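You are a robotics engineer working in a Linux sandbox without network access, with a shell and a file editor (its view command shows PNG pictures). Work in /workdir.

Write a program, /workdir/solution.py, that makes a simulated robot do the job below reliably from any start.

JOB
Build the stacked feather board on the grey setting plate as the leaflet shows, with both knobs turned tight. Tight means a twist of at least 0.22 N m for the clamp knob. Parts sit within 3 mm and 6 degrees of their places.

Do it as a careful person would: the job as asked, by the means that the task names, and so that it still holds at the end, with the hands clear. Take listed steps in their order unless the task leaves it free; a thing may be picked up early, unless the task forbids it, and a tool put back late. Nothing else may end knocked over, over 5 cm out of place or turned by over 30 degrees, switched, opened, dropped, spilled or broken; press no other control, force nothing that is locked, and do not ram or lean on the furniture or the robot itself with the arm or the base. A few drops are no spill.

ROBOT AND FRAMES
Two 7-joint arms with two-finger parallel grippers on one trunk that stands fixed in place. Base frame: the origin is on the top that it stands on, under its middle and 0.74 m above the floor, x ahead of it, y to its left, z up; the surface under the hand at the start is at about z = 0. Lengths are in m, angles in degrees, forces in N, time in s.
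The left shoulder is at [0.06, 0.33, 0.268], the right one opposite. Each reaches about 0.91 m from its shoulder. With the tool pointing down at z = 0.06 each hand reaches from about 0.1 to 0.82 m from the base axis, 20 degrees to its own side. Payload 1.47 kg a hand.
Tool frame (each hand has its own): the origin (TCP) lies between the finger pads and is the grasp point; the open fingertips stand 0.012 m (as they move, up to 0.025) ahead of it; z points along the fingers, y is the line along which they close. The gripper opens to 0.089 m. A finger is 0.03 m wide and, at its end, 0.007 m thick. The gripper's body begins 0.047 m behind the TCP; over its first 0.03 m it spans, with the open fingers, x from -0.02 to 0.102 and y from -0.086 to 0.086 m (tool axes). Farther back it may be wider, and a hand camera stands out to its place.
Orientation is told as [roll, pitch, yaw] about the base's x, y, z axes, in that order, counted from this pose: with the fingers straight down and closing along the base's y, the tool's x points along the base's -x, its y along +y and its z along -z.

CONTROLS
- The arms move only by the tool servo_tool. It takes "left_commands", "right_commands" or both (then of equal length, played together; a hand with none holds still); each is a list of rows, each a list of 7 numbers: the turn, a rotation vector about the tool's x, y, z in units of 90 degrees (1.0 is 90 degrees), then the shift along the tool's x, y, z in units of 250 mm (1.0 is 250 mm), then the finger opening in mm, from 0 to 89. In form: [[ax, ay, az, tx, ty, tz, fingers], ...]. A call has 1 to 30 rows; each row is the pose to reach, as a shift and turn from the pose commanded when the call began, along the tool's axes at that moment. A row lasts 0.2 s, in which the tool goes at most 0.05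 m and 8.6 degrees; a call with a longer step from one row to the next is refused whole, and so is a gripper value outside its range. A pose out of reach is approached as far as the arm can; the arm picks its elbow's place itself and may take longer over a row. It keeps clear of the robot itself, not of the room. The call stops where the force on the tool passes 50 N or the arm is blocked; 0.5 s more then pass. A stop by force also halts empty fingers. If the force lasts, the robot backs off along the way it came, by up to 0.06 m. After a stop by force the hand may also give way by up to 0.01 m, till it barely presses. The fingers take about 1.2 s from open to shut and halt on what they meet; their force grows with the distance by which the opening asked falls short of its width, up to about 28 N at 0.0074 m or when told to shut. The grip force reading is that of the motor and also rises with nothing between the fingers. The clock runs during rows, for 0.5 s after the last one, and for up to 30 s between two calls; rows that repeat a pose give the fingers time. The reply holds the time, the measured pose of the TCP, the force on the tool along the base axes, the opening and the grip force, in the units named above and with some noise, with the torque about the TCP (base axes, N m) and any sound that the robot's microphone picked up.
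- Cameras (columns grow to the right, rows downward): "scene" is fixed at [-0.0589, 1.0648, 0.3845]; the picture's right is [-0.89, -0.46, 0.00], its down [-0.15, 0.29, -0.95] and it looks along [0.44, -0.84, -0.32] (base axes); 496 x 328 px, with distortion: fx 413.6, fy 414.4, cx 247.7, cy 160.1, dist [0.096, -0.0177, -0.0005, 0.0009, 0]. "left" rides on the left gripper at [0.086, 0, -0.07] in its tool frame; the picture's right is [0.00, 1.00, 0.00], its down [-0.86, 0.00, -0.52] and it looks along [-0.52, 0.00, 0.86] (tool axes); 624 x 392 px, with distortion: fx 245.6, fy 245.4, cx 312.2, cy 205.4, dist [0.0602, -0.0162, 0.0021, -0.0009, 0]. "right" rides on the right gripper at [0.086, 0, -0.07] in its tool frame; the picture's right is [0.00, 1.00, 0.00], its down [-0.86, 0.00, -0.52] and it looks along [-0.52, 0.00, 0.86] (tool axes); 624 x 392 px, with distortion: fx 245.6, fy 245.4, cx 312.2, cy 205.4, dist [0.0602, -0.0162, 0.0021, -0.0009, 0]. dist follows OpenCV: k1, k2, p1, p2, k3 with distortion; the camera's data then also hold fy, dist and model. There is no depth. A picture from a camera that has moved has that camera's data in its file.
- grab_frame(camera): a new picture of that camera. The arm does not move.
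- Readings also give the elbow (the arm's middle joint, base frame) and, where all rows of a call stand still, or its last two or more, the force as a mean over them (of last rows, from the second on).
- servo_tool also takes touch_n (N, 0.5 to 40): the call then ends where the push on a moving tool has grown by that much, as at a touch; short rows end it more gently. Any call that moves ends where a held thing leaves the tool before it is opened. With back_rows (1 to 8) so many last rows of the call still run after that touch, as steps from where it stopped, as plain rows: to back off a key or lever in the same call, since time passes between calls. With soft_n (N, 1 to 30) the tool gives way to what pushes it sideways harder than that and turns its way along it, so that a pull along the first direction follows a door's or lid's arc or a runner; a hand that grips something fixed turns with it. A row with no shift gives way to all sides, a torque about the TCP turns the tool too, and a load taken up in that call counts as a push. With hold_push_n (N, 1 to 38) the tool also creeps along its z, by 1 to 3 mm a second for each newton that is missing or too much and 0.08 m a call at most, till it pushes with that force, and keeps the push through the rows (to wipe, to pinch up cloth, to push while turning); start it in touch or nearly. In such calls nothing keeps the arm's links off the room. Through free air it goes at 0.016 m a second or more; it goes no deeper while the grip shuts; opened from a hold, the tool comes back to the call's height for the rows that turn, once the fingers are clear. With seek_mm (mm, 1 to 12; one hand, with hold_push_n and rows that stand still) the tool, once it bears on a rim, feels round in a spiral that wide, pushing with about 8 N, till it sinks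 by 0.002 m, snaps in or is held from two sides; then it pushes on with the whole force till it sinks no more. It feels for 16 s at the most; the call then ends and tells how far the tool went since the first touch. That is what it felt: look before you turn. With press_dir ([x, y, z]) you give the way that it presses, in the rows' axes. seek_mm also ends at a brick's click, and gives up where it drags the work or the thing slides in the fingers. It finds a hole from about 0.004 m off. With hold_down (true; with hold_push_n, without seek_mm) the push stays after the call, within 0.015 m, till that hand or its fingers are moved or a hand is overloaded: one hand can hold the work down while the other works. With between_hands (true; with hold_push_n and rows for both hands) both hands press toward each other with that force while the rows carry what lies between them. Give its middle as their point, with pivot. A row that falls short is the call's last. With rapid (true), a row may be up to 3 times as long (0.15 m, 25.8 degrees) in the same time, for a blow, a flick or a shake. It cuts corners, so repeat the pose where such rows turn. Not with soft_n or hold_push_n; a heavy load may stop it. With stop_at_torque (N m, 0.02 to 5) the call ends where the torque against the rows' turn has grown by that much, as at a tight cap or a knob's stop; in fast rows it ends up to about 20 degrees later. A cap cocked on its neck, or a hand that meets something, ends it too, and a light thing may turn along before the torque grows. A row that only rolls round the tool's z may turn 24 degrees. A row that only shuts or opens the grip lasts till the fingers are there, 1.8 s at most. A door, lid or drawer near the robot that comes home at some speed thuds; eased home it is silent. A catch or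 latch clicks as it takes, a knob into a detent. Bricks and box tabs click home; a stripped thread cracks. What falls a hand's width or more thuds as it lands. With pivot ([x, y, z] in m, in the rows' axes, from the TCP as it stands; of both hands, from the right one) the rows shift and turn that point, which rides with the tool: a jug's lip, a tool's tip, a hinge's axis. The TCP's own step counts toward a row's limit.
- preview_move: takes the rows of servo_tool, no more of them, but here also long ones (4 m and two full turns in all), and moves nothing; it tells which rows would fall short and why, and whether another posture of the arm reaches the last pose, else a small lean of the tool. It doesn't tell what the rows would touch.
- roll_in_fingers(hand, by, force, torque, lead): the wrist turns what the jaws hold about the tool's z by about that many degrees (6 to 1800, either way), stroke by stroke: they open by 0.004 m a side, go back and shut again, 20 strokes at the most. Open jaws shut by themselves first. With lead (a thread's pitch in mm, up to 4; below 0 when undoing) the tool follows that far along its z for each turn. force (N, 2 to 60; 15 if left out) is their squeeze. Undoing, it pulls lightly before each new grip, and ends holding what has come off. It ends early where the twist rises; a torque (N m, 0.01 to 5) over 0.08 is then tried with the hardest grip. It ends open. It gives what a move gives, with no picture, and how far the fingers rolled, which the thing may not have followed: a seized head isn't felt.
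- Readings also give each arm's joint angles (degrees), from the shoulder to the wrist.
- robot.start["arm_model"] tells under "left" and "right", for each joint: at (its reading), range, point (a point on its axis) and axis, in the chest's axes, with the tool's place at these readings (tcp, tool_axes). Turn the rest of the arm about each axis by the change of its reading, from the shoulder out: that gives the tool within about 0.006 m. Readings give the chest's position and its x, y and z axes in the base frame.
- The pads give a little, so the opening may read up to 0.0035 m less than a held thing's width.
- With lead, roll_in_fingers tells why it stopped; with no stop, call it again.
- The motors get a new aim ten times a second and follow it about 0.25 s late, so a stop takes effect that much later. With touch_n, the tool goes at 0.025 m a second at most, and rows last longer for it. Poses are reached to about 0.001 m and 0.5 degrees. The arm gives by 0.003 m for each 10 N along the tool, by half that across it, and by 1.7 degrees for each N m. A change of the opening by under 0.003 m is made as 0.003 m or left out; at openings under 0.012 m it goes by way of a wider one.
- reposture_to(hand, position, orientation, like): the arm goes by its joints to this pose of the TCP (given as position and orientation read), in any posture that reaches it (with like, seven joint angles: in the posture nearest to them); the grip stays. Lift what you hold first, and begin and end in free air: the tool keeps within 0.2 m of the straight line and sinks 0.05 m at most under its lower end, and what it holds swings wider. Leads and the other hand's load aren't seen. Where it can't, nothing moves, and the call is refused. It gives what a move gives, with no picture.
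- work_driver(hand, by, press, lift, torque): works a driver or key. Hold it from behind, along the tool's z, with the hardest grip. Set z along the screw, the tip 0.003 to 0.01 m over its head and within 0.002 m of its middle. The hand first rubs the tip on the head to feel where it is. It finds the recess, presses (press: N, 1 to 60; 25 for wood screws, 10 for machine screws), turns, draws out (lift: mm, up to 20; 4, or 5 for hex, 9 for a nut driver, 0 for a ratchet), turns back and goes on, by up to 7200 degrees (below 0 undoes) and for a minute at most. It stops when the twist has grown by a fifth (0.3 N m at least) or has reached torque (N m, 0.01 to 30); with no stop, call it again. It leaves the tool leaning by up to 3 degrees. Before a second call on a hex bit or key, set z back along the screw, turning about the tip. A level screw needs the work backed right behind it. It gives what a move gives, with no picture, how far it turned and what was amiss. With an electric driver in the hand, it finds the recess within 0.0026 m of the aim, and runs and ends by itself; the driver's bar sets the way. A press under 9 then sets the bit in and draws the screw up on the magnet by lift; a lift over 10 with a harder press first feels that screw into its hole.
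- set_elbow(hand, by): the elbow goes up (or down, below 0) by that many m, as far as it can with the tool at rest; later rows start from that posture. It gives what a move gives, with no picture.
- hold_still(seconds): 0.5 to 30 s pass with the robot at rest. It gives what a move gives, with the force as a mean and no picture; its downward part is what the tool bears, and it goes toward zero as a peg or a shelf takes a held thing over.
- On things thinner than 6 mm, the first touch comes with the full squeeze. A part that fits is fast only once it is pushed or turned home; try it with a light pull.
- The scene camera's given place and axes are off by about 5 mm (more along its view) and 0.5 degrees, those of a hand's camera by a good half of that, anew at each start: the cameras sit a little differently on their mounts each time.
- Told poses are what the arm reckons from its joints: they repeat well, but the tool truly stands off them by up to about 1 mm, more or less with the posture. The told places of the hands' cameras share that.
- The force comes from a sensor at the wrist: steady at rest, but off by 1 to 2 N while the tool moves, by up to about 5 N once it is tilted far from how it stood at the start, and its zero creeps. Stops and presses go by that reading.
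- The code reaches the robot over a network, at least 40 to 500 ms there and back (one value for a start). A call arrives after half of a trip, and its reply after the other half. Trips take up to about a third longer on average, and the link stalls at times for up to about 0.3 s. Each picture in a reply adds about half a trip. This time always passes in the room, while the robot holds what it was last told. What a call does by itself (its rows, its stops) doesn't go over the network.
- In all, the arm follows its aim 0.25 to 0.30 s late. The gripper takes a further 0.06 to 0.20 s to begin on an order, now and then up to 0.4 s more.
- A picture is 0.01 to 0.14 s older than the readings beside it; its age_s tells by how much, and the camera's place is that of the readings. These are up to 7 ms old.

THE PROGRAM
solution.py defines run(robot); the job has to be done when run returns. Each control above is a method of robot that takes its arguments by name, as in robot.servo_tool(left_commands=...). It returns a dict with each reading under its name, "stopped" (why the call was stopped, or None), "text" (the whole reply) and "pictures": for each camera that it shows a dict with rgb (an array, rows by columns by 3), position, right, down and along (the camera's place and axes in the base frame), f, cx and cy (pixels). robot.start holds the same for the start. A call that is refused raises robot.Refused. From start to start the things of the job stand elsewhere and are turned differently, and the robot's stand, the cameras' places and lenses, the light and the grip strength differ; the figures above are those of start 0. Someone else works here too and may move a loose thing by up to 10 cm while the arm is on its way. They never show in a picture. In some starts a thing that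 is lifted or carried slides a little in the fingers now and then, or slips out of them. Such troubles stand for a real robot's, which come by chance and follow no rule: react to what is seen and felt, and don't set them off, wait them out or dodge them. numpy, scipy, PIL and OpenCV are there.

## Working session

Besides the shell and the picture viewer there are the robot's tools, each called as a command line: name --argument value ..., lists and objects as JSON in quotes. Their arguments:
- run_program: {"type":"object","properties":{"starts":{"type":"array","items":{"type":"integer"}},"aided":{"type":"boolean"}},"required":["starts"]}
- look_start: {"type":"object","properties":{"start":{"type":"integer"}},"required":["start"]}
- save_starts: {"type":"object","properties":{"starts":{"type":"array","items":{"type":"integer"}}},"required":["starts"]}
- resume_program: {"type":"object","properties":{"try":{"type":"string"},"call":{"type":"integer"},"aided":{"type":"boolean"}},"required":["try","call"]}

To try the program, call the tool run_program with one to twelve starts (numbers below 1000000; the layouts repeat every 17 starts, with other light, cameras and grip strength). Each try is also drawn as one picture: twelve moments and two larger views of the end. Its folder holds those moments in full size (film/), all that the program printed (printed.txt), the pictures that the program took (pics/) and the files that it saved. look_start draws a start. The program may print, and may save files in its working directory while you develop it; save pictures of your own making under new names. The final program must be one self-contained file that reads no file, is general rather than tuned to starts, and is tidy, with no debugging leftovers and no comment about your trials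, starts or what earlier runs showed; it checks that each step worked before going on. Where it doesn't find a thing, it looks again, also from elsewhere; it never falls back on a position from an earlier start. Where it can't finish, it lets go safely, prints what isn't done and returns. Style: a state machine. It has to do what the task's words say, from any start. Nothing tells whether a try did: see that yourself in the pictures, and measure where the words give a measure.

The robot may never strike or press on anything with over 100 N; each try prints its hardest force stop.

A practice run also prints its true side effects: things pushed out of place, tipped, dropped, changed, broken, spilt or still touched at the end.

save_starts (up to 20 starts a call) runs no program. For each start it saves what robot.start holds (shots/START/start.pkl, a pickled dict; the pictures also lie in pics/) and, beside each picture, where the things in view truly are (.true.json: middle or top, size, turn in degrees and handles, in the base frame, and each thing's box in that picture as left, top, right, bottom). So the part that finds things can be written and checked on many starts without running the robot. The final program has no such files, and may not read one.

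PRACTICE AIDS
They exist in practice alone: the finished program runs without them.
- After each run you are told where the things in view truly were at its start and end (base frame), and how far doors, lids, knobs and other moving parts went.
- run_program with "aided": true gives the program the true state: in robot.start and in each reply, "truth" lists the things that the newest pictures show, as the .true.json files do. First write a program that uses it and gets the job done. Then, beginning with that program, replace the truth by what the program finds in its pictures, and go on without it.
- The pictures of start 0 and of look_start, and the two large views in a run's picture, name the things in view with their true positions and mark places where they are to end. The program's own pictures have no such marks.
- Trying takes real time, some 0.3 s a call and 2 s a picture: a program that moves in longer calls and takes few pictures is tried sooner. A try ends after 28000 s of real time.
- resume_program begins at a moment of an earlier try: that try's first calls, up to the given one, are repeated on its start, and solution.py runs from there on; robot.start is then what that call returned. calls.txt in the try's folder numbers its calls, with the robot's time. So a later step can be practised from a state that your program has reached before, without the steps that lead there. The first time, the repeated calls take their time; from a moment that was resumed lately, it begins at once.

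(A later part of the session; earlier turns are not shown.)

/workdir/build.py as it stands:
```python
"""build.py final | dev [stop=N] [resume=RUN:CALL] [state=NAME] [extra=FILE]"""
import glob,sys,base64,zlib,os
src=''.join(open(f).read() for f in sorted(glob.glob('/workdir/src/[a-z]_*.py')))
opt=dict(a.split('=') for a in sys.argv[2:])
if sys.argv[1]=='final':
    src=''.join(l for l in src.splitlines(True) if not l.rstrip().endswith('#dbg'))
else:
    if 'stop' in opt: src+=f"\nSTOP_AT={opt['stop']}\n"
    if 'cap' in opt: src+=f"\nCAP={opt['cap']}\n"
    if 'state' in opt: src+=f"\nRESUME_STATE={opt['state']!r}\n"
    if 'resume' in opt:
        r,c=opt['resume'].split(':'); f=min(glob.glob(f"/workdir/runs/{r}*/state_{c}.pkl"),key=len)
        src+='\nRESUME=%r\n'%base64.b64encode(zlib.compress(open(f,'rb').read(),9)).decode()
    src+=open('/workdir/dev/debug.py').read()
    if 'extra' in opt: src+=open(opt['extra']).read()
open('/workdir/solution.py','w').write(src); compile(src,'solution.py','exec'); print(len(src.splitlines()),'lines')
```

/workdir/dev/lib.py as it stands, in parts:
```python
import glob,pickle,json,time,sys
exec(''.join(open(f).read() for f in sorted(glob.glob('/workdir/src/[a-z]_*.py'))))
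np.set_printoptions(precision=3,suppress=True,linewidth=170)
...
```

```bash
cd /workdir; rm -rf /tmp/devold; mkdir /tmp/devold; cp dev/lib.py dev/x20.py /tmp/devold/; sed -i 's#/workdir/src/#/tmp/src_044/#' /tmp/devold/lib.py; grep -n "posts" dev/lib.py | cut -c1-200; cd /tmp/devold; sed -i 's/^\(.*\)posts\(.*\)$/\1posts\2/' lib.py; (OMP_NUM_THREADS=1 timeout 560 python x20.py all) 2>&1 | tail -50 | cut -c1-110
```

```text
49:    j.bench.posts=post(0,0,30)+[b for a in j.arms for b in post(*a.chain.base/MM,46)]; j.bench.feet=[TRUNK]+[b for a in j.arms for b in a.chain.column()]; j.handy=getattr(j,'handy',set()); j.sighti
multiprocessing.pool.RemoteTraceback: 
"""
Traceback (most recent call last):
  File "/tmp/devold/x20.py", line 11, in one
    h=H[i]; j,B,sh,V=setup(h); t=time.time(); o=io.StringIO(); lib.VERBOSE='-v' in sys.argv
                     ~~~~~^^^
  File "/tmp/devold/x20.py", line 6, in setup
    j=state(h['run'],h['state']); B=j.bench; sh=SN[h['shape']]
  File "/tmp/devold/lib.py", line 49, in state
    j.bench.posts=post(0,0,30)+[b for a in j.arms for b in post(*a.chain.base/MM,46)]; j.bench.feet=[TRUNK]+[b
                  ^^^^
NameError: name 'post' is not defined. Did you mean: 'pose'?
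"""

The above exception was the direct cause of the following exception:

Traceback (most recent call last):
  File "/tmp/devold/x20.py", line 22, in <module>
    with Pool(2) as p: R=[r for r in p.map(one,sel,1) if r]
                                     ~~~~~^^^^^^^^^^^
NameError: name 'post' is not defined
```

```bash
cd /tmp/devold; sed -i 's/j.bench.posts=[^;]*; //' lib.py; (OMP_NUM_THREADS=1 timeout 560 python x20.py all) 2>&1 | tail -50 | awk '/^Counter/{print; next}{printf "%s:%s:%s  ", $1,$5,$6}'
```

```text
37:spacer:FALSE  42:spacer:FALSE  57:knob:FALSE  60:knob:FALSE  61:knob:FALSE  62:knob:FALSE  63:knob:FALSE  77:knob:OFF  101:spacer:OFF  121:feather:OFF  129:feather:MISS  130:feather:MISS  131:feather:MISS  132:feather:MISS  133:feather:MISS  143:spacer:FALSE  155:feather:OFF  165:spacer:OFF  185:body:FALSE  186:body:OFF  187:body:OFF  188:body:OFF  189:body:OFF  196:feather:MISS  198:feather:MISS  224:feather:MISS  226:feather:OFF  229:knob:FALSE  232:knob:FALSE  235:knob:FALSE  236:knob:FALSE  238:knob:FALSE  239:knob:FALSE  240:knob:FALSE  243:body:OFF  244:body:OFF  246:feather:MISS  259:feather:MISS  263:feather:MISS  283:mitre:bar  284:mitre:bar  285:mitre:bar  286:mitre:bar  288:knob:FALSE  289:knob:FALSE  290:body:OFF  312:knob:FALSE  313:knob:FALSE  Counter({('ok', 'feather'): 136, ('ok', 'spacer'): 40, ('none', 'spacer'): 28, ('none', 'feather'): 19, ('FALSE', 'knob'): 16, ('MISS', 'feather'): 11, ('none', 'knob'): 9, ('ok', 'knob'): 7, ('OFF', 'body'): 7, ('FALSE', 'spacer'): 3, ('OFF', 'feather'): 3, ('ok', 'body'): 3, ('OFF', 'spacer'): 2, ('FALSE', 'mitre bar'): 2, ('OFF', 'knob'): 1, ('FALSE', 'body'): 1, ('MISS', 'mitre bar'): 1, ('OFF', 'mitre bar'): 1, ('none', 'mitre bar'): 1})
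```

```bash
cd /workdir; python build.py final; awk 'length>120' solution.py; python -m pyflakes solution.py 2>&1 | head; grep -n "dbg\|pickle\|open(" solution.py; cp solution.py /tmp/solution_054.py; rm -rf /tmp/src_054; cp -r src /tmp/src_054
```

```text
2056 lines
python3.13: No module named pyflakes
927:    def is_open(self, T, room=0.008):
956:                     if self.is_open(pair[0])]
1015:                    if self.is_open(T) and all(apart(T, part.pose) > 0.012 for part in shown + fallen):
1045:                if apart(pose(cell), self.plate.pose) < 0.14 if level else self.is_open(pose(cell), -0.005):
```

run_program --starts '[107,108,109,110,111,112,113,114,115,116,117,118]'

```text
start 107: the program ran to its end; ended at 1419 s after 871 calls; force stops 0; side effects: none; picture: runs/054_start107/film.png
truly, at the start (base frame, m): mitre bar middle [0.46, 0.478, 0.045], turned -93.0 degrees; feather board body middle [0.2, 0.742, 0.01], turned -53.0 degrees; feather middle [0.121, 0.465, 0.008], turned -122.0 degrees; feather middle [0.265, 0.215, 0.008], turned -87.0 degrees; feather middle [0.346, 0.116, 0.008], turned -137.0 degrees; feather middle [0.203, 0.362, 0.008], turned -2.0 degrees; feather board body middle [0.539, 0.782, 0.01], turned -19.0 degrees; feather middle [0.205, 0.045, 0.008], turned -29.0 degrees; feather middle [0.374, 0.243, 0.008], turned 179.0 degrees; feather middle [0.464, 0.124, 0.008], turned 97.0 degrees; feather middle [0.541, 0.172, 0.008], turned -154.0 degrees; feather middle [0.469, 0.3, 0.008], turned -89.0 degrees; spacer middle [0.499, 0.617, 0.014], turned -9.0 degrees; spacer middle [0.3, 0.31, 0.014], turned 46.0 degrees; clamp knob middle [0.516, 0.045, 0.013], turned 60.0 degrees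; clamp knob middle [0.284, 0.009, 0.013], turned -81.0 degrees
truly, at the end (base frame, m): mitre bar middle [0.35, 0.471, 0.053], turned -90.0 degrees; feather board body middle [0.343, 0.47, 0.028], turned -90.0 degrees; feather middle [0.289, 0.471, 0.076], turned -93.0 degrees; feather middle [0.29, 0.503, 0.076], turned -93.0 degrees; feather middle [0.289, 0.502, 0.029], turned -91.0 degrees; feather middle [0.29, 0.535, 0.076], turned -93.0 degrees; feather middle [0.288, 0.407, 0.076], turned -92.0 degrees; feather board body middle [0.343, 0.47, 0.074], turned -90.0 degrees; feather middle [0.289, 0.438, 0.029], turned -91.0 degrees; feather middle [0.289, 0.406, 0.029], turned -91.0 degrees; feather middle [0.288, 0.439, 0.076], turned -92.0 degrees; feather middle [0.289, 0.534, 0.029], turned -92.0 degrees; feather middle [0.289, 0.47, 0.029], turned -91.0 degrees; spacer middle [0.35, 0.548, 0.051], turned -38.0 degrees; clamp knob middle [0.351, 0.55, 0.096], turned 83.0 degrees; clamp knob middle [0.35, 0.392, 0.096], turned -52.0 degrees
line_up: the feather has slid in the fingers
line_up: the feather has slid in the fingers
carry: the left arm was stopped (stopped (left hand): the held thing left the tool; the commanded pose is now the measured one)
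take: the left hand was stopped (stopped in row 8 (left hand): the held thing left the tool; the commanded pose is now the measured one)
take: the feather has been moved
approach: the left arm has no clear route
line_up: the feather has slid in the fingers
The feather board is built.

start 108: the program ran to its end; ended at 1239 s after 697 calls; force stops 0; side effects: none; picture: runs/054_start108/film.png
truly, at the start (base frame, m): mitre bar middle [0.425, 0.271, 0.045], turned -100.0 degrees; feather board body middle [0.153, 0.487, 0.01], turned -89.0 degrees; feather middle [0.246, -0.027, 0.008], turned -52.0 degrees; feather middle [0.136, 0.143, 0.008], turned 115.0 degrees; feather middle [0.184, -0.096, 0.008], turned -89.0 degrees; feather middle [0.265, 0.055, 0.008], turned -176.0 degrees; feather middle [0.546, -0.08, 0.008], turned -93.0 degrees; feather board body middle [0.361, 0.497, 0.01], turned 106.0 degrees; feather middle [0.168, 0.293, 0.008], turned -50.0 degrees; feather middle [0.142, 0.077, 0.008], turned -2.0 degrees; feather middle [0.381, -0.007, 0.008], turned -175.0 degrees; feather middle [0.266, -0.111, 0.008], turned -150.0 degrees; feather middle [0.325, -0.224, 0.008], turned 34.0 degrees; spacer middle [0.424, 0.119, 0.014], turned 169.0 degrees; spacer middle [0.091, -0.032, 0.014], turned -123.0 degrees; clamp knob middle [0.367, 0.084, 0.013], turned -35.0 degrees
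truly, at the end (base frame, m): mitre bar middle [0.3, 0.221, 0.053], turned -90.0 degrees; feather board body middle [0.293, 0.221, 0.075], turned -90.0 degrees; feather middle [0.239, 0.221, 0.029], turned -91.0 degrees; feather middle [0.239, 0.157, 0.029], turned -91.0 degrees; feather middle [0.239, 0.285, 0.029], turned -91.0 degrees; feather middle [0.24, 0.285, 0.076], turned -91.0 degrees; feather middle [0.239, 0.189, 0.076], turned -91.0 degrees; feather board body middle [0.292, 0.221, 0.028], turned -90.0 degrees; feather middle [0.24, 0.253, 0.076], turned -91.0 degrees; feather middle [0.239, 0.189, 0.029], turned -91.0 degrees; feather middle [0.239, 0.253, 0.029], turned -91.0 degrees; feather middle [0.239, 0.222, 0.076], turned -91.0 degrees; spacer middle [0.3, 0.143, 0.051], turned -157.0 degrees; clamp knob middle [0.368, -0.145, 0.013], turned -39.0 degrees; pusher handle middle [0.28, -0.52, 0.092], turned -90.0 degrees; handle knob middle [0.28, -0.619, 0.076], turned -90.0 degrees
take: the feather has been moved
enter: the feather has slid in the fingers
line_up: the feather has slid in the fingers
approach: the right arm could not bring the feather to its place
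No feather is to be found.
Not done: feather, knob, knob

start 109: the program ran to its end; ended at 1077 s after 644 calls; force stops 0; side effects: none; picture: runs/054_start109/film.png
truly, at the start (base frame, m): mitre bar middle [0.489, 0.125, 0.045], turned -84.0 degrees; feather board body middle [0.264, 0.364, 0.01], turned -91.0 degrees; feather middle [0.173, 0.087, 0.008], turned 98.0 degrees; feather middle [0.288, -0.166, 0.008], turned 32.0 degrees; feather middle [0.24, -0.063, 0.008], turned 42.0 degrees; feather middle [0.546, -0.328, 0.008], turned -157.0 degrees; feather middle [0.328, -0.261, 0.008], turned 109.0 degrees; feather board body middle [0.421, 0.406, 0.01], turned -105.0 degrees; feather middle [0.435, -0.249, 0.008], turned -58.0 degrees; feather middle [0.494, -0.141, 0.008], turned -41.0 degrees; feather middle [0.35, -0.093, 0.008], turned 103.0 degrees; feather middle [0.478, -0.022, 0.008], turned -15.0 degrees; feather middle [0.527, -0.25, 0.008], turned -49.0 degrees; spacer middle [0.17, 0.018, 0.014], turned -114.0 degrees; spacer middle [0.157, -0.161, 0.014], turned 149.0 degrees; clamp knob middle [0.397, -0.16, 0.013], turned 17.0 degrees
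truly, at the end (base frame, m): mitre bar middle [0.35, 0.121, 0.053], turned -90.0 degrees; feather board body middle [0.342, 0.121, 0.074], turned -90.0 degrees; feather middle [0.289, 0.184, 0.076], turned -90.0 degrees; feather middle [0.289, 0.088, 0.029], turned -90.0 degrees; feather middle [0.288, 0.088, 0.076], turned -90.0 degrees; feather middle [0.289, 0.056, 0.076], turned -91.0 degrees; feather middle [0.289, 0.057, 0.029], turned -91.0 degrees; feather board body middle [0.342, 0.121, 0.028], turned -90.0 degrees; feather middle [0.289, 0.185, 0.029], turned -91.0 degrees; feather middle [0.289, 0.153, 0.029], turned -92.0 degrees; feather middle [0.289, 0.152, 0.076], turned -91.0 degrees; feather middle [0.289, 0.121, 0.029], turned -91.0 degrees; feather middle [0.288, 0.12, 0.076], turned -90.0 degrees; spacer middle [0.35, 0.198, 0.051], turned -52.0 degrees; spacer middle [0.35, 0.042, 0.051], turned 177.0 degrees; clamp knob middle [0.351, 0.199, 0.096], turned 24.0 degrees
take: the feather has been moved
The feather board is built.

start 110: the program ran to its end; ended at 1092 s after 577 calls; force stops 0; side effects: none; picture: runs/054_start110/film.png
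truly, at the start (base frame, m): mitre bar middle [0.451, -0.015, 0.045], turned -79.0 degrees; feather board body middle [0.187, 0.188, 0.01], turned -98.0 degrees; feather middle [0.238, -0.186, 0.008], turned -128.0 degrees; feather middle [0.205, 0.002, 0.008], turned -175.0 degrees; feather middle [0.141, 0.03, 0.008], turned 175.0 degrees; feather middle [0.351, -0.328, 0.008], turned -86.0 degrees; feather middle [0.461, -0.216, 0.008], turned -34.0 degrees; feather board body middle [0.377, 0.203, 0.01], turned -41.0 degrees; feather middle [0.158, -0.15, 0.008], turned 18.0 degrees; feather middle [0.518, -0.335, 0.008], turned -42.0 degrees; feather middle [0.279, -0.268, 0.008], turned 102.0 degrees; feather middle [0.189, -0.429, 0.008], turned 126.0 degrees; feather middle [0.3, -0.398, 0.008], turned -175.0 degrees; spacer middle [0.454, -0.482, 0.014], turned -156.0 degrees; spacer middle [0.512, 0.041, 0.014], turned 81.0 degrees; clamp knob middle [0.425, -0.291, 0.013], turned -14.0 degrees
truly, at the end (base frame, m): mitre bar middle [0.35, -0.029, 0.053], turned -90.0 degrees; feather board body middle [0.343, -0.03, 0.074], turned -90.0 degrees; feather middle [0.289, 0.034, 0.076], turned -91.0 degrees; feather middle [0.289, 0.002, 0.076], turned -91.0 degrees; feather middle [0.288, -0.093, 0.029], turned -91.0 degrees; feather middle [0.289, 0.003, 0.029], turned -91.0 degrees; feather middle [0.289, -0.029, 0.029], turned -91.0 degrees; feather board body middle [0.342, -0.03, 0.028], turned -90.0 degrees; feather middle [0.289, -0.03, 0.076], turned -91.0 degrees; feather middle [0.288, -0.061, 0.029], turned -91.0 degrees; feather middle [0.288, -0.062, 0.076], turned -91.0 degrees; feather middle [0.289, -0.094, 0.076], turned -91.0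 degrees; feather middle [0.289, 0.035, 0.029], turned -91.0 degrees; spacer middle [0.35, 0.048, 0.051], turned -98.0 degrees; spacer middle [0.35, -0.108, 0.051], turned -38.0 degrees; clamp knob middle [0.351, 0.048, 0.096], turned -12.0 degrees
take: the feather has been moved
The feather board is built.

start 111: the program ran to its end; ended at 1187 s after 697 calls; force stops 0; side effects: none; picture: runs/054_start111/film.png
truly, at the start (base frame, m): mitre bar middle [0.457, 0.625, 0.045], turned -104.0 degrees; feather board body middle [0.119, 0.697, 0.01], turned -7.0 degrees; feather middle [0.224, 0.442, 0.008], turned 38.0 degrees; feather middle [0.324, 0.223, 0.008], turned -24.0 degrees; feather middle [0.098, 0.422, 0.008], turned -44.0 degrees; feather middle [0.302, 0.373, 0.008], turned 17.0 degrees; feather middle [0.141, 0.257, 0.008], turned 157.0 degrees; feather board body middle [0.411, 0.842, 0.01], turned -86.0 degrees; feather middle [0.501, 0.322, 0.008], turned 21.0 degrees; feather middle [0.398, 0.196, 0.008], turned -173.0 degrees; feather middle [0.407, 0.335, 0.008], turned 151.0 degrees; feather middle [0.241, 0.118, 0.008], turned 139.0 degrees; spacer middle [0.437, 0.418, 0.014], turned 41.0 degrees; spacer middle [0.492, 0.466, 0.014], turned -158.0 degrees; clamp knob middle [0.475, 0.219, 0.013], turned 9.0 degrees; clamp knob middle [0.586, 0.204, 0.013], turned 136.0 degrees
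truly, at the end (base frame, m): mitre bar middle [0.35, 0.571, 0.053], turned -90.0 degrees; feather board body middle [0.343, 0.571, 0.074], turned -90.0 degrees; feather middle [0.29, 0.603, 0.076], turned -91.0 degrees; feather middle [0.289, 0.539, 0.029], turned -90.0 degrees; feather middle [0.289, 0.507, 0.076], turned -91.0 degrees; feather middle [0.289, 0.507, 0.029], turned -90.0 degrees; feather middle [0.29, 0.539, 0.076], turned -91.0 degrees; feather board body middle [0.343, 0.571, 0.028], turned -90.0 degrees; feather middle [0.29, 0.635, 0.076], turned -91.0 degrees; feather middle [0.289, 0.635, 0.029], turned -91.0 degrees; feather middle [0.289, 0.571, 0.029], turned -91.0 degrees; feather middle [0.29, 0.571, 0.076], turned -91.0 degrees; feather middle [0.289, 0.603, 0.029], turned -91.0 degrees; spacer middle [0.35, 0.649, 0.051], turned -127.0 degrees; clamp knob middle [0.35, 0.493, 0.096], turned 25.0 degrees; clamp knob middle [0.349, 0.649, 0.096], turned 169.0 degrees
take: the body has been moved
take: the feather is out of reach this way
take: the feather is out of reach this way
The feather board is built.

start 112: the program ran to its end; ended at 1311 s after 670 calls; force stops 0; side effects: none; picture: runs/054_start112/film.png
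truly, at the start (base frame, m): mitre bar middle [0.447, 0.592, 0.045], turned -88.0 degrees; feather board body middle [0.154, 0.808, 0.01], turned -101.0 degrees; feather middle [0.372, 0.345, 0.008], turned -22.0 degrees; feather middle [0.147, 0.598, 0.008], turned -100.0 degrees; feather middle [0.44, 0.289, 0.008], turned -116.0 degrees; feather middle [0.305, 0.222, 0.008], turned -23.0 degrees; feather middle [0.164, 0.483, 0.008], turned -155.0 degrees; feather board body middle [0.39, 0.837, 0.01], turned -105.0 degrees; feather middle [0.142, 0.267, 0.008], turned 178.0 degrees; feather middle [0.441, 0.113, 0.008], turned -108.0 degrees; feather middle [0.536, 0.175, 0.008], turned 78.0 degrees; feather middle [0.35, 0.095, 0.008], turned 175.0 degrees; feather middle [0.254, 0.356, 0.008], turned -103.0 degrees; spacer middle [0.222, 0.508, 0.014], turned 93.0 degrees; spacer middle [0.492, 0.644, 0.014], turned 178.0 degrees; clamp knob middle [0.482, 0.415, 0.013], turned 88.0 degrees
truly, at the end (base frame, m): mitre bar middle [0.35, 0.571, 0.053], turned 90.0 degrees; feather board body middle [0.343, 0.571, 0.074], turned -90.0 degrees; feather middle [0.289, 0.57, 0.029], turned -91.0 degrees; feather middle [0.289, 0.602, 0.029], turned -91.0 degrees; feather middle [0.289, 0.634, 0.076], turned -91.0 degrees; feather middle [0.289, 0.539, 0.076], turned -91.0 degrees; feather board body middle [0.343, 0.57, 0.028], turned -90.0 degrees; feather middle [0.289, 0.507, 0.076], turned -91.0 degrees; feather middle [0.289, 0.538, 0.029], turned -91.0 degrees; feather middle [0.289, 0.602, 0.076], turned -90.0 degrees; feather middle [0.289, 0.634, 0.029], turned -91.0 degrees; feather middle [0.289, 0.57, 0.076], turned -91.0 degrees; spacer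 middle [0.35, 0.649, 0.051], turned 92.0 degrees; clamp knob middle [0.35, 0.65, 0.096], turned 80.0 degrees; clamp knob middle [0.35, 0.493, 0.096], turned 27.0 degrees; leg middle [0.332, -0.436, 0.022], turned -87.0 degrees
take: the left hand was stopped (stopped in row 4 (left hand): the held thing left the tool; the commanded pose is now the measured one)
line_up: the feather has slid in the fingers
take: the feather is out of reach this way
The feather board is built.

start 113: the program ran to its end; ended at 1239 s after 593 calls; force stops 0; side effects: none; picture: runs/054_start113/film.png
truly, at the start (base frame, m): mitre bar middle [0.456, 0.042, 0.045], turned -100.0 degrees; feather board body middle [0.261, 0.302, 0.01], turned 170.0 degrees; feather middle [0.115, 0.007, 0.008], turned 128.0 degrees; feather middle [0.392, -0.193, 0.008], turned -89.0 degrees; feather middle [0.226, 0.1, 0.008], turned -15.0 degrees; feather middle [0.359, -0.075, 0.008], turned 80.0 degrees; feather middle [0.346, -0.304, 0.008], turned -64.0 degrees; feather board body middle [0.514, 0.393, 0.01], turned -152.0 degrees; feather middle [0.209, -0.263, 0.008], turned 74.0 degrees; feather middle [0.275, -0.178, 0.008], turned 15.0 degrees; feather middle [0.569, -0.354, 0.008], turned -176.0 degrees; feather middle [0.505, -0.279, 0.008], turned -145.0 degrees; feather middle [0.241, -0.398, 0.008], turned -99.0 degrees; spacer middle [0.102, -0.228, 0.014], turned -19.0 degrees; spacer middle [0.22, -0.027, 0.014], turned 91.0 degrees; clamp knob middle [0.346, -0.374, 0.013], turned -52.0 degrees
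truly, at the end (base frame, m): mitre bar middle [0.35, 0.07, 0.053], turned -90.0 degrees; feather board body middle [0.343, 0.07, 0.028], turned -90.0 degrees; feather middle [0.29, 0.07, 0.029], turned -91.0 degrees; feather middle [0.29, 0.038, 0.029], turned -91.0 degrees; feather middle [0.359, -0.075, 0.008], turned 80.0 degrees; feather board body middle [0.514, 0.393, 0.01], turned -152.0 degrees; feather middle [0.275, -0.178, 0.008], turned 15.0 degrees; feather middle [0.29, 0.102, 0.029], turned -91.0 degrees; feather middle [0.29, 0.134, 0.029], turned -91.0 degrees; feather middle [0.241, -0.398, 0.008], turned -99.0 degrees; spacer middle [0.35, 0.148, 0.051], turned 83.0 degrees; clamp knob middle [0.346, -0.374, 0.013], turned -52.0 degrees; clamp knob middle [0.438, -0.127, 0.013], turned -142.0 degrees; handle knob middle [0.33, -0.573, 0.076], turned -90.0 degrees; pusher handle middle [0.33, -0.67, 0.092], turned -90.0 degrees; riser middle [0.33, -0.67, 0.041], turned -90.0 degrees
line_up: the body has slid in the fingers
carry: the right arm was stopped (stopped (right hand): the held thing left the tool; the commanded pose is now the measured one)
No spacer is to be found.
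Not done: spacer, body, feather, feather, feather, feather, feather, knob, knob

start 114: the program ran to its end; ended at 2697 s after 1767 calls; force stops 0; side effects: none; picture: runs/054_start114/film.png
truly, at the start (base frame, m): mitre bar middle [0.392, 0.235, 0.045], turned -87.0 degrees; feather board body middle [0.213, 0.482, 0.01], turned -124.0 degrees; feather middle [0.074, 0.071, 0.008], turned 48.0 degrees; feather middle [0.376, -0.024, 0.008], turned 151.0 degrees; feather middle [0.125, -0.1, 0.008], turned -119.0 degrees; feather middle [0.23, -0.07, 0.008], turned 122.0 degrees; feather middle [0.179, -0.223, 0.008], turned 104.0 degrees; feather board body middle [0.401, 0.504, 0.01], turned -102.0 degrees; feather middle [0.403, -0.132, 0.008], turned 57.0 degrees; feather middle [0.269, 0.053, 0.008], turned 138.0 degrees; feather middle [0.607, -0.052, 0.008], turned 103.0 degrees; feather middle [0.479, -0.063, 0.008], turned -153.0 degrees; feather middle [0.307, -0.14, 0.008], turned -139.0 degrees; spacer middle [0.178, 0.237, 0.014], turned -163.0 degrees; spacer middle [0.364, 0.045, 0.014], turned 46.0 degrees; clamp knob middle [0.455, 0.208, 0.013], turned -155.0 degrees
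truly, at the end (base frame, m): mitre bar middle [0.293, 0.23, 0.059], turned 90.0 degrees; feather board body middle [0.201, 0.463, 0.01], turned -168.0 degrees; feather middle [0.074, 0.071, 0.008], turned 48.0 degrees; feather middle [0.376, -0.024, 0.008], turned 151.0 degrees; feather middle [0.125, -0.1, 0.008], turned -119.0 degrees; feather middle [0.23, -0.07, 0.008], turned 122.0 degrees; feather middle [0.179, -0.223, 0.008], turned 104.0 degrees; feather board body middle [0.322, 0.22, 0.068], turned -90.0 degrees; feather middle [0.403, -0.132, 0.008], turned 57.0 degrees; feather middle [0.269, 0.053, 0.008], turned 138.0 degrees; feather middle [0.607, -0.052, 0.008], turned 103.0 degrees; feather middle [0.479, -0.063, 0.008], turned -153.0 degrees; feather middle [0.307, -0.14, 0.008], turned -139.0 degrees; spacer middle [0.4, 0.22, 0.014], turned -37.0 degrees; spacer middle [0.364, 0.045, 0.014], turned 46.0 degrees; clamp knob middle [0.455, 0.208, 0.013], turned -155.0 degrees
take: the spacer has been moved
line_up: the mitre bar does not go in
enter: the body has slid in the fingers
enter: the body has slid in the fingers
enter: the body has slid in the fingers
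line_up: the body met something above its seat
line_up: the body does not go in
line_up: the body does not go in
line_up: the body does not go in
line_up: the body does not go in
line_up: the body does not go in
line_up: the body does not go in
line_up: the body does not go in
line_up: the body does not go in
line_up: the body met something above its seat
line_up: the body does not go in
line_up: the body does not go in
line_up: the body does not go in
carry: the left arm was stopped (stopped (left hand): the held thing left the tool; the commanded pose is now the measured one)
take: the fingers met something beside the body
carry: the body is not between the fingers
line_up: the body does not go in
take: the left hand was stopped (stopped in row 5 (left hand): the held thing left the tool; the commanded pose is now the measured one)
line_up: the body does not go in
set_down: the body does not stand where it was put
set_down: the body does not stand where it was put
take: the body is not between the fingers
take: the fingers met something beside the body
line_up: the body does not go in
take: the left hand was stopped (stopped in row 5 (left hand): the held thing left the tool; the commanded pose is now the measured one)
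line_up: the body does not go in
line_up: the body does not go in
line_up: the body met something above its seat
line_up: the body does not go in
line_up: the body does not go in
line_up: the body met something above its seat
line_up: the body does not go in
approach: there is no room to take the body this way
take: the left hand was stopped (stopped in row 5 (left hand): the held thing left the tool; the commanded pose is now the measured one)
line_up: the body does not go in
line_up: the body does not go in
line_up: the body does not go in
take: the fingers met something beside the body
line_up: the body does not go in
line_up: the body does not go in
approach: there is no room to take the body this way
line_up: the body does not go in
line_up: the body does not go in
line_up: the body does not go in
line_up: the body does not go in
Not done: body, feather, feather, feather, feather, feather, spacer, spacer, body, feather, feather, feather, feather, feather, knob, knob

start 115: the program ran to its end; ended at 1084 s after 648 calls; force stops 0; side effects: none; picture: runs/054_start115/film.png
truly, at the start (base frame, m): mitre bar middle [0.423, 0.236, 0.045], turned -102.0 degrees; feather board body middle [0.125, 0.485, 0.01], turned 10.0 degrees; feather middle [0.108, 0.152, 0.008], turned -64.0 degrees; feather middle [0.175, -0.22, 0.008], turned 75.0 degrees; feather middle [0.171, -0.02, 0.008], turned -107.0 degrees; feather middle [0.355, 0.058, 0.008], turned 122.0 degrees; feather middle [0.437, -0.247, 0.008], turned -105.0 degrees; feather board body middle [0.378, 0.497, 0.01], turned 178.0 degrees; feather middle [0.13, 0.051, 0.008], turned -42.0 degrees; feather middle [0.19, 0.213, 0.008], turned -125.0 degrees; feather middle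 [0.26, -0.034, 0.008], turned -4.0 degrees; feather middle [0.373, -0.149, 0.008], turned -115.0 degrees; feather middle [0.259, -0.218, 0.008], turned 57.0 degrees; spacer middle [0.428, 0.089, 0.014], turned -159.0 degrees; spacer middle [0.326, -0.005, 0.014], turned -128.0 degrees; clamp knob middle [0.338, -0.083, 0.013], turned -85.0 degrees
truly, at the end (base frame, m): mitre bar middle [0.3, 0.221, 0.053], turned -90.0 degrees; feather board body middle [0.292, 0.22, 0.074], turned -90.0 degrees; feather middle [0.239, 0.188, 0.076], turned -91.0 degrees; feather middle [0.238, 0.156, 0.076], turned -91.0 degrees; feather middle [0.239, 0.284, 0.029], turned -91.0 degrees; feather middle [0.239, 0.22, 0.076], turned -91.0 degrees; feather middle [0.239, 0.188, 0.029], turned -91.0 degrees; feather board body middle [0.293, 0.22, 0.028], turned -90.0 degrees; feather middle [0.239, 0.22, 0.029], turned -91.0 degrees; feather middle [0.239, 0.284, 0.076], turned -91.0 degrees; feather middle [0.239, 0.156, 0.029], turned -91.0 degrees; feather middle [0.239, 0.252, 0.029], turned -91.0 degrees; feather middle [0.239, 0.253, 0.076], turned -91.0 degrees; spacer middle [0.3, 0.142, 0.051], turned -130.0 degrees; clamp knob middle [0.3, 0.298, 0.096], turned -83.0 degrees; clamp knob middle [0.299, 0.143, 0.096], turned 151.0 degrees
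approach: the right arm has no clear route
approach: the right arm could not bring the feather to its place
The feather board is built.

start 116: the program ran to its end; ended at 1547 s after 883 calls; force stops 0; side effects: none; picture: runs/054_start116/film.png
truly, at the start (base frame, m): mitre bar middle [0.436, 0.295, 0.045], turned -93.0 degrees; feather board body middle [0.198, 0.519, 0.01], turned -65.0 degrees; feather middle [0.246, -0.092, 0.008], turned 5.0 degrees; feather middle [0.175, 0.228, 0.008], turned 9.0 degrees; feather middle [0.282, 0.03, 0.008], turned 170.0 degrees; feather middle [0.164, -0.161, 0.008], turned 179.0 degrees; feather middle [0.47, -0.003, 0.008], turned -69.0 degrees; feather board body middle [0.453, 0.563, 0.01], turned -87.0 degrees; feather middle [0.083, 0.217, 0.008], turned -167.0 degrees; feather middle [0.119, 0.07, 0.008], turned -138.0 degrees; feather middle [0.492, 0.116, 0.008], turned 84.0 degrees; feather middle [0.404, 0.003, 0.008], turned -12.0 degrees; feather middle [0.353, 0.079, 0.008], turned -161.0 degrees; spacer middle [0.369, -0.184, 0.014], turned 57.0 degrees; spacer middle [0.572, -0.073, 0.014], turned -154.0 degrees; clamp knob middle [0.492, 0.348, 0.013], turned 173.0 degrees
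truly, at the end (base frame, m): mitre bar middle [0.35, 0.271, 0.053], turned -90.0 degrees; feather board body middle [0.344, 0.27, 0.074], turned -90.0 degrees; feather middle [0.29, 0.207, 0.029], turned -91.0 degrees; feather middle [0.291, 0.271, 0.076], turned -91.0 degrees; feather middle [0.291, 0.302, 0.076], turned -91.0 degrees; feather middle [0.291, 0.238, 0.076], turned -91.0 degrees; feather middle [0.291, 0.303, 0.029], turned -91.0 degrees; feather board body middle [0.344, 0.271, 0.028], turned -90.0 degrees; feather middle [0.291, 0.207, 0.076], turned -92.0 degrees; feather middle [0.291, 0.271, 0.029], turned -91.0 degrees; feather middle [0.291, 0.334, 0.076], turned -90.0 degrees; feather middle [0.29, 0.239, 0.029], turned -91.0 degrees; feather middle [0.291, 0.335, 0.029], turned -91.0 degrees; spacer middle [0.35, 0.348, 0.051], turned 114.0 degrees; spacer middle [0.35, 0.192, 0.051], turned -151.0 degrees; clamp knob middle [0.35, 0.349, 0.096], turned 129.0 degrees
line_up: the knob does not go in
line_up: the knob does not go in
The feather board is built.

start 117: the program ran to its end; ended at 1115 s after 614 calls; force stops 0; side effects: none; picture: runs/054_start117/film.png
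truly, at the start (base frame, m): mitre bar middle [0.442, 0.211, 0.045], turned -96.0 degrees; feather board body middle [0.236, 0.507, 0.01], turned -146.0 degrees; feather middle [0.272, 0.043, 0.008], turned 16.0 degrees; feather middle [0.395, -0.238, 0.008], turned 22.0 degrees; feather middle [0.278, -0.063, 0.008], turned 143.0 degrees; feather middle [0.486, 0.032, 0.008], turned 102.0 degrees; feather middle [0.24, -0.166, 0.008], turned -116.0 degrees; feather board body middle [0.45, 0.438, 0.01], turned -104.0 degrees; feather middle [0.446, -0.15, 0.008], turned -54.0 degrees; feather middle [0.349, 0.008, 0.008], turned 117.0 degrees; feather middle [0.198, 0.191, 0.008], turned 142.0 degrees; feather middle [0.601, -0.072, 0.008], turned 116.0 degrees; feather middle [0.245, -0.265, 0.008], turned 25.0 degrees; spacer middle [0.499, 0.097, 0.014], turned 68.0 degrees; spacer middle [0.181, 0.292, 0.014], turned 149.0 degrees; clamp knob middle [0.455, -0.054, 0.013], turned -52.0 degrees
truly, at the end (base frame, m): mitre bar middle [0.35, 0.221, 0.053], turned 90.0 degrees; feather board body middle [0.342, 0.221, 0.074], turned -90.0 degrees; feather middle [0.289, 0.22, 0.029], turned -90.0 degrees; feather middle [0.29, 0.188, 0.029], turned -90.0 degrees; feather middle [0.289, 0.189, 0.076], turned -90.0 degrees; feather middle [0.29, 0.156, 0.029], turned -90.0 degrees; feather middle [0.289, 0.284, 0.029], turned -90.0 degrees; feather board body middle [0.343, 0.221, 0.028], turned -89.0 degrees; feather middle [0.289, 0.252, 0.029], turned -90.0 degrees; feather middle [0.289, 0.253, 0.076], turned -91.0 degrees; feather middle [0.289, 0.285, 0.076], turned -91.0 degrees; feather middle [0.289, 0.221, 0.076], turned -90.0 degrees; feather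 middle [0.289, 0.157, 0.076], turned -91.0 degrees; spacer middle [0.35, 0.299, 0.051], turned 69.0 degrees; spacer middle [0.351, 0.143, 0.051], turned 172.0 degrees; clamp knob middle [0.351, 0.298, 0.096], turned -63.0 degrees
take: the feather has been moved
The feather board is built.

start 118: the program ran to its end; ended at 1723 s after 909 calls; force stops 0; side effects: none; picture: runs/054_start118/film.png
truly, at the start (base frame, m): mitre bar middle [0.453, 0.276, 0.045], turned -89.0 degrees; feather board body middle [0.147, 0.568, 0.01], turned -99.0 degrees; feather middle [0.296, 0.089, 0.008], turned 148.0 degrees; feather middle [0.191, 0.356, 0.008], turned 44.0 degrees; feather middle [0.211, -0.185, 0.008], turned -131.0 degrees; feather middle [0.45, 0.051, 0.008], turned 134.0 degrees; feather middle [0.408, -0.052, 0.008], turned 55.0 degrees; feather board body middle [0.336, 0.535, 0.01], turned 59.0 degrees; feather middle [0.5, 0.337, 0.008], turned 178.0 degrees; feather middle [0.217, 0.038, 0.008], turned -162.0 degrees; feather middle [0.21, 0.233, 0.008], turned 96.0 degrees; feather middle [0.511, -0.041, 0.008], turned 3.0 degrees; feather middle [0.099, -0.019, 0.008], turned -71.0 degrees; spacer middle [0.391, -0.223, 0.014], turned -133.0 degrees; spacer middle [0.303, -0.08, 0.014], turned 7.0 degrees; clamp knob middle [0.331, 0.017, 0.013], turned 111.0 degrees
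truly, at the end (base frame, m): mitre bar middle [0.35, 0.271, 0.053], turned -90.0 degrees; feather board body middle [0.343, 0.27, 0.074], turned -91.0 degrees; feather middle [0.29, 0.334, 0.076], turned -91.0 degrees; feather middle [0.289, 0.302, 0.076], turned -91.0 degrees; feather middle [0.289, 0.238, 0.029], turned -91.0 degrees; feather middle [0.29, 0.27, 0.029], turned -91.0 degrees; feather middle [0.29, 0.302, 0.029], turned -91.0 degrees; feather board body middle [0.343, 0.27, 0.028], turned -90.0 degrees; feather middle [0.289, 0.27, 0.076], turned -92.0 degrees; feather middle [0.289, 0.207, 0.029], turned -92.0 degrees; feather middle [0.288, 0.207, 0.076], turned -92.0 degrees; feather middle [0.29, 0.334, 0.029], turned -91.0 degrees; feather middle [0.289, 0.239, 0.076], turned -92.0 degrees; spacer middle [0.35, 0.193, 0.051], turned 38.0 degrees; clamp knob middle [0.35, 0.349, 0.096], turned 129.0 degrees; clamp knob middle [0.35, 0.193, 0.096], turned 59.0 degrees
approach: the left arm has no clear route
carry: the feather is not between the fingers
take: the left hand was stopped (stopped in row 6 (left hand): the held thing left the tool; the commanded pose is now the measured one)
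take: the left hand was stopped (stopped in row 7 (left hand): the held thing left the tool; the commanded pose is now the measured one)
take: the feather has been moved
lower: the feather has slid in the fingers
line_up: the feather has slid in the fingers
lower: the feather has slid in the fingers
take: the left hand was stopped (stopped in row 7 (left hand): the held thing left the tool; the commanded pose is now the measured one)
line_up: the body has slid in the fingers
carry: the left arm was stopped (stopped (left hand): the held thing left the tool; the commanded pose is now the measured one)
take: the body is not between the fingers
take: the body is not between the fingers
take: the body is not between the fingers
The feather board is built.
```

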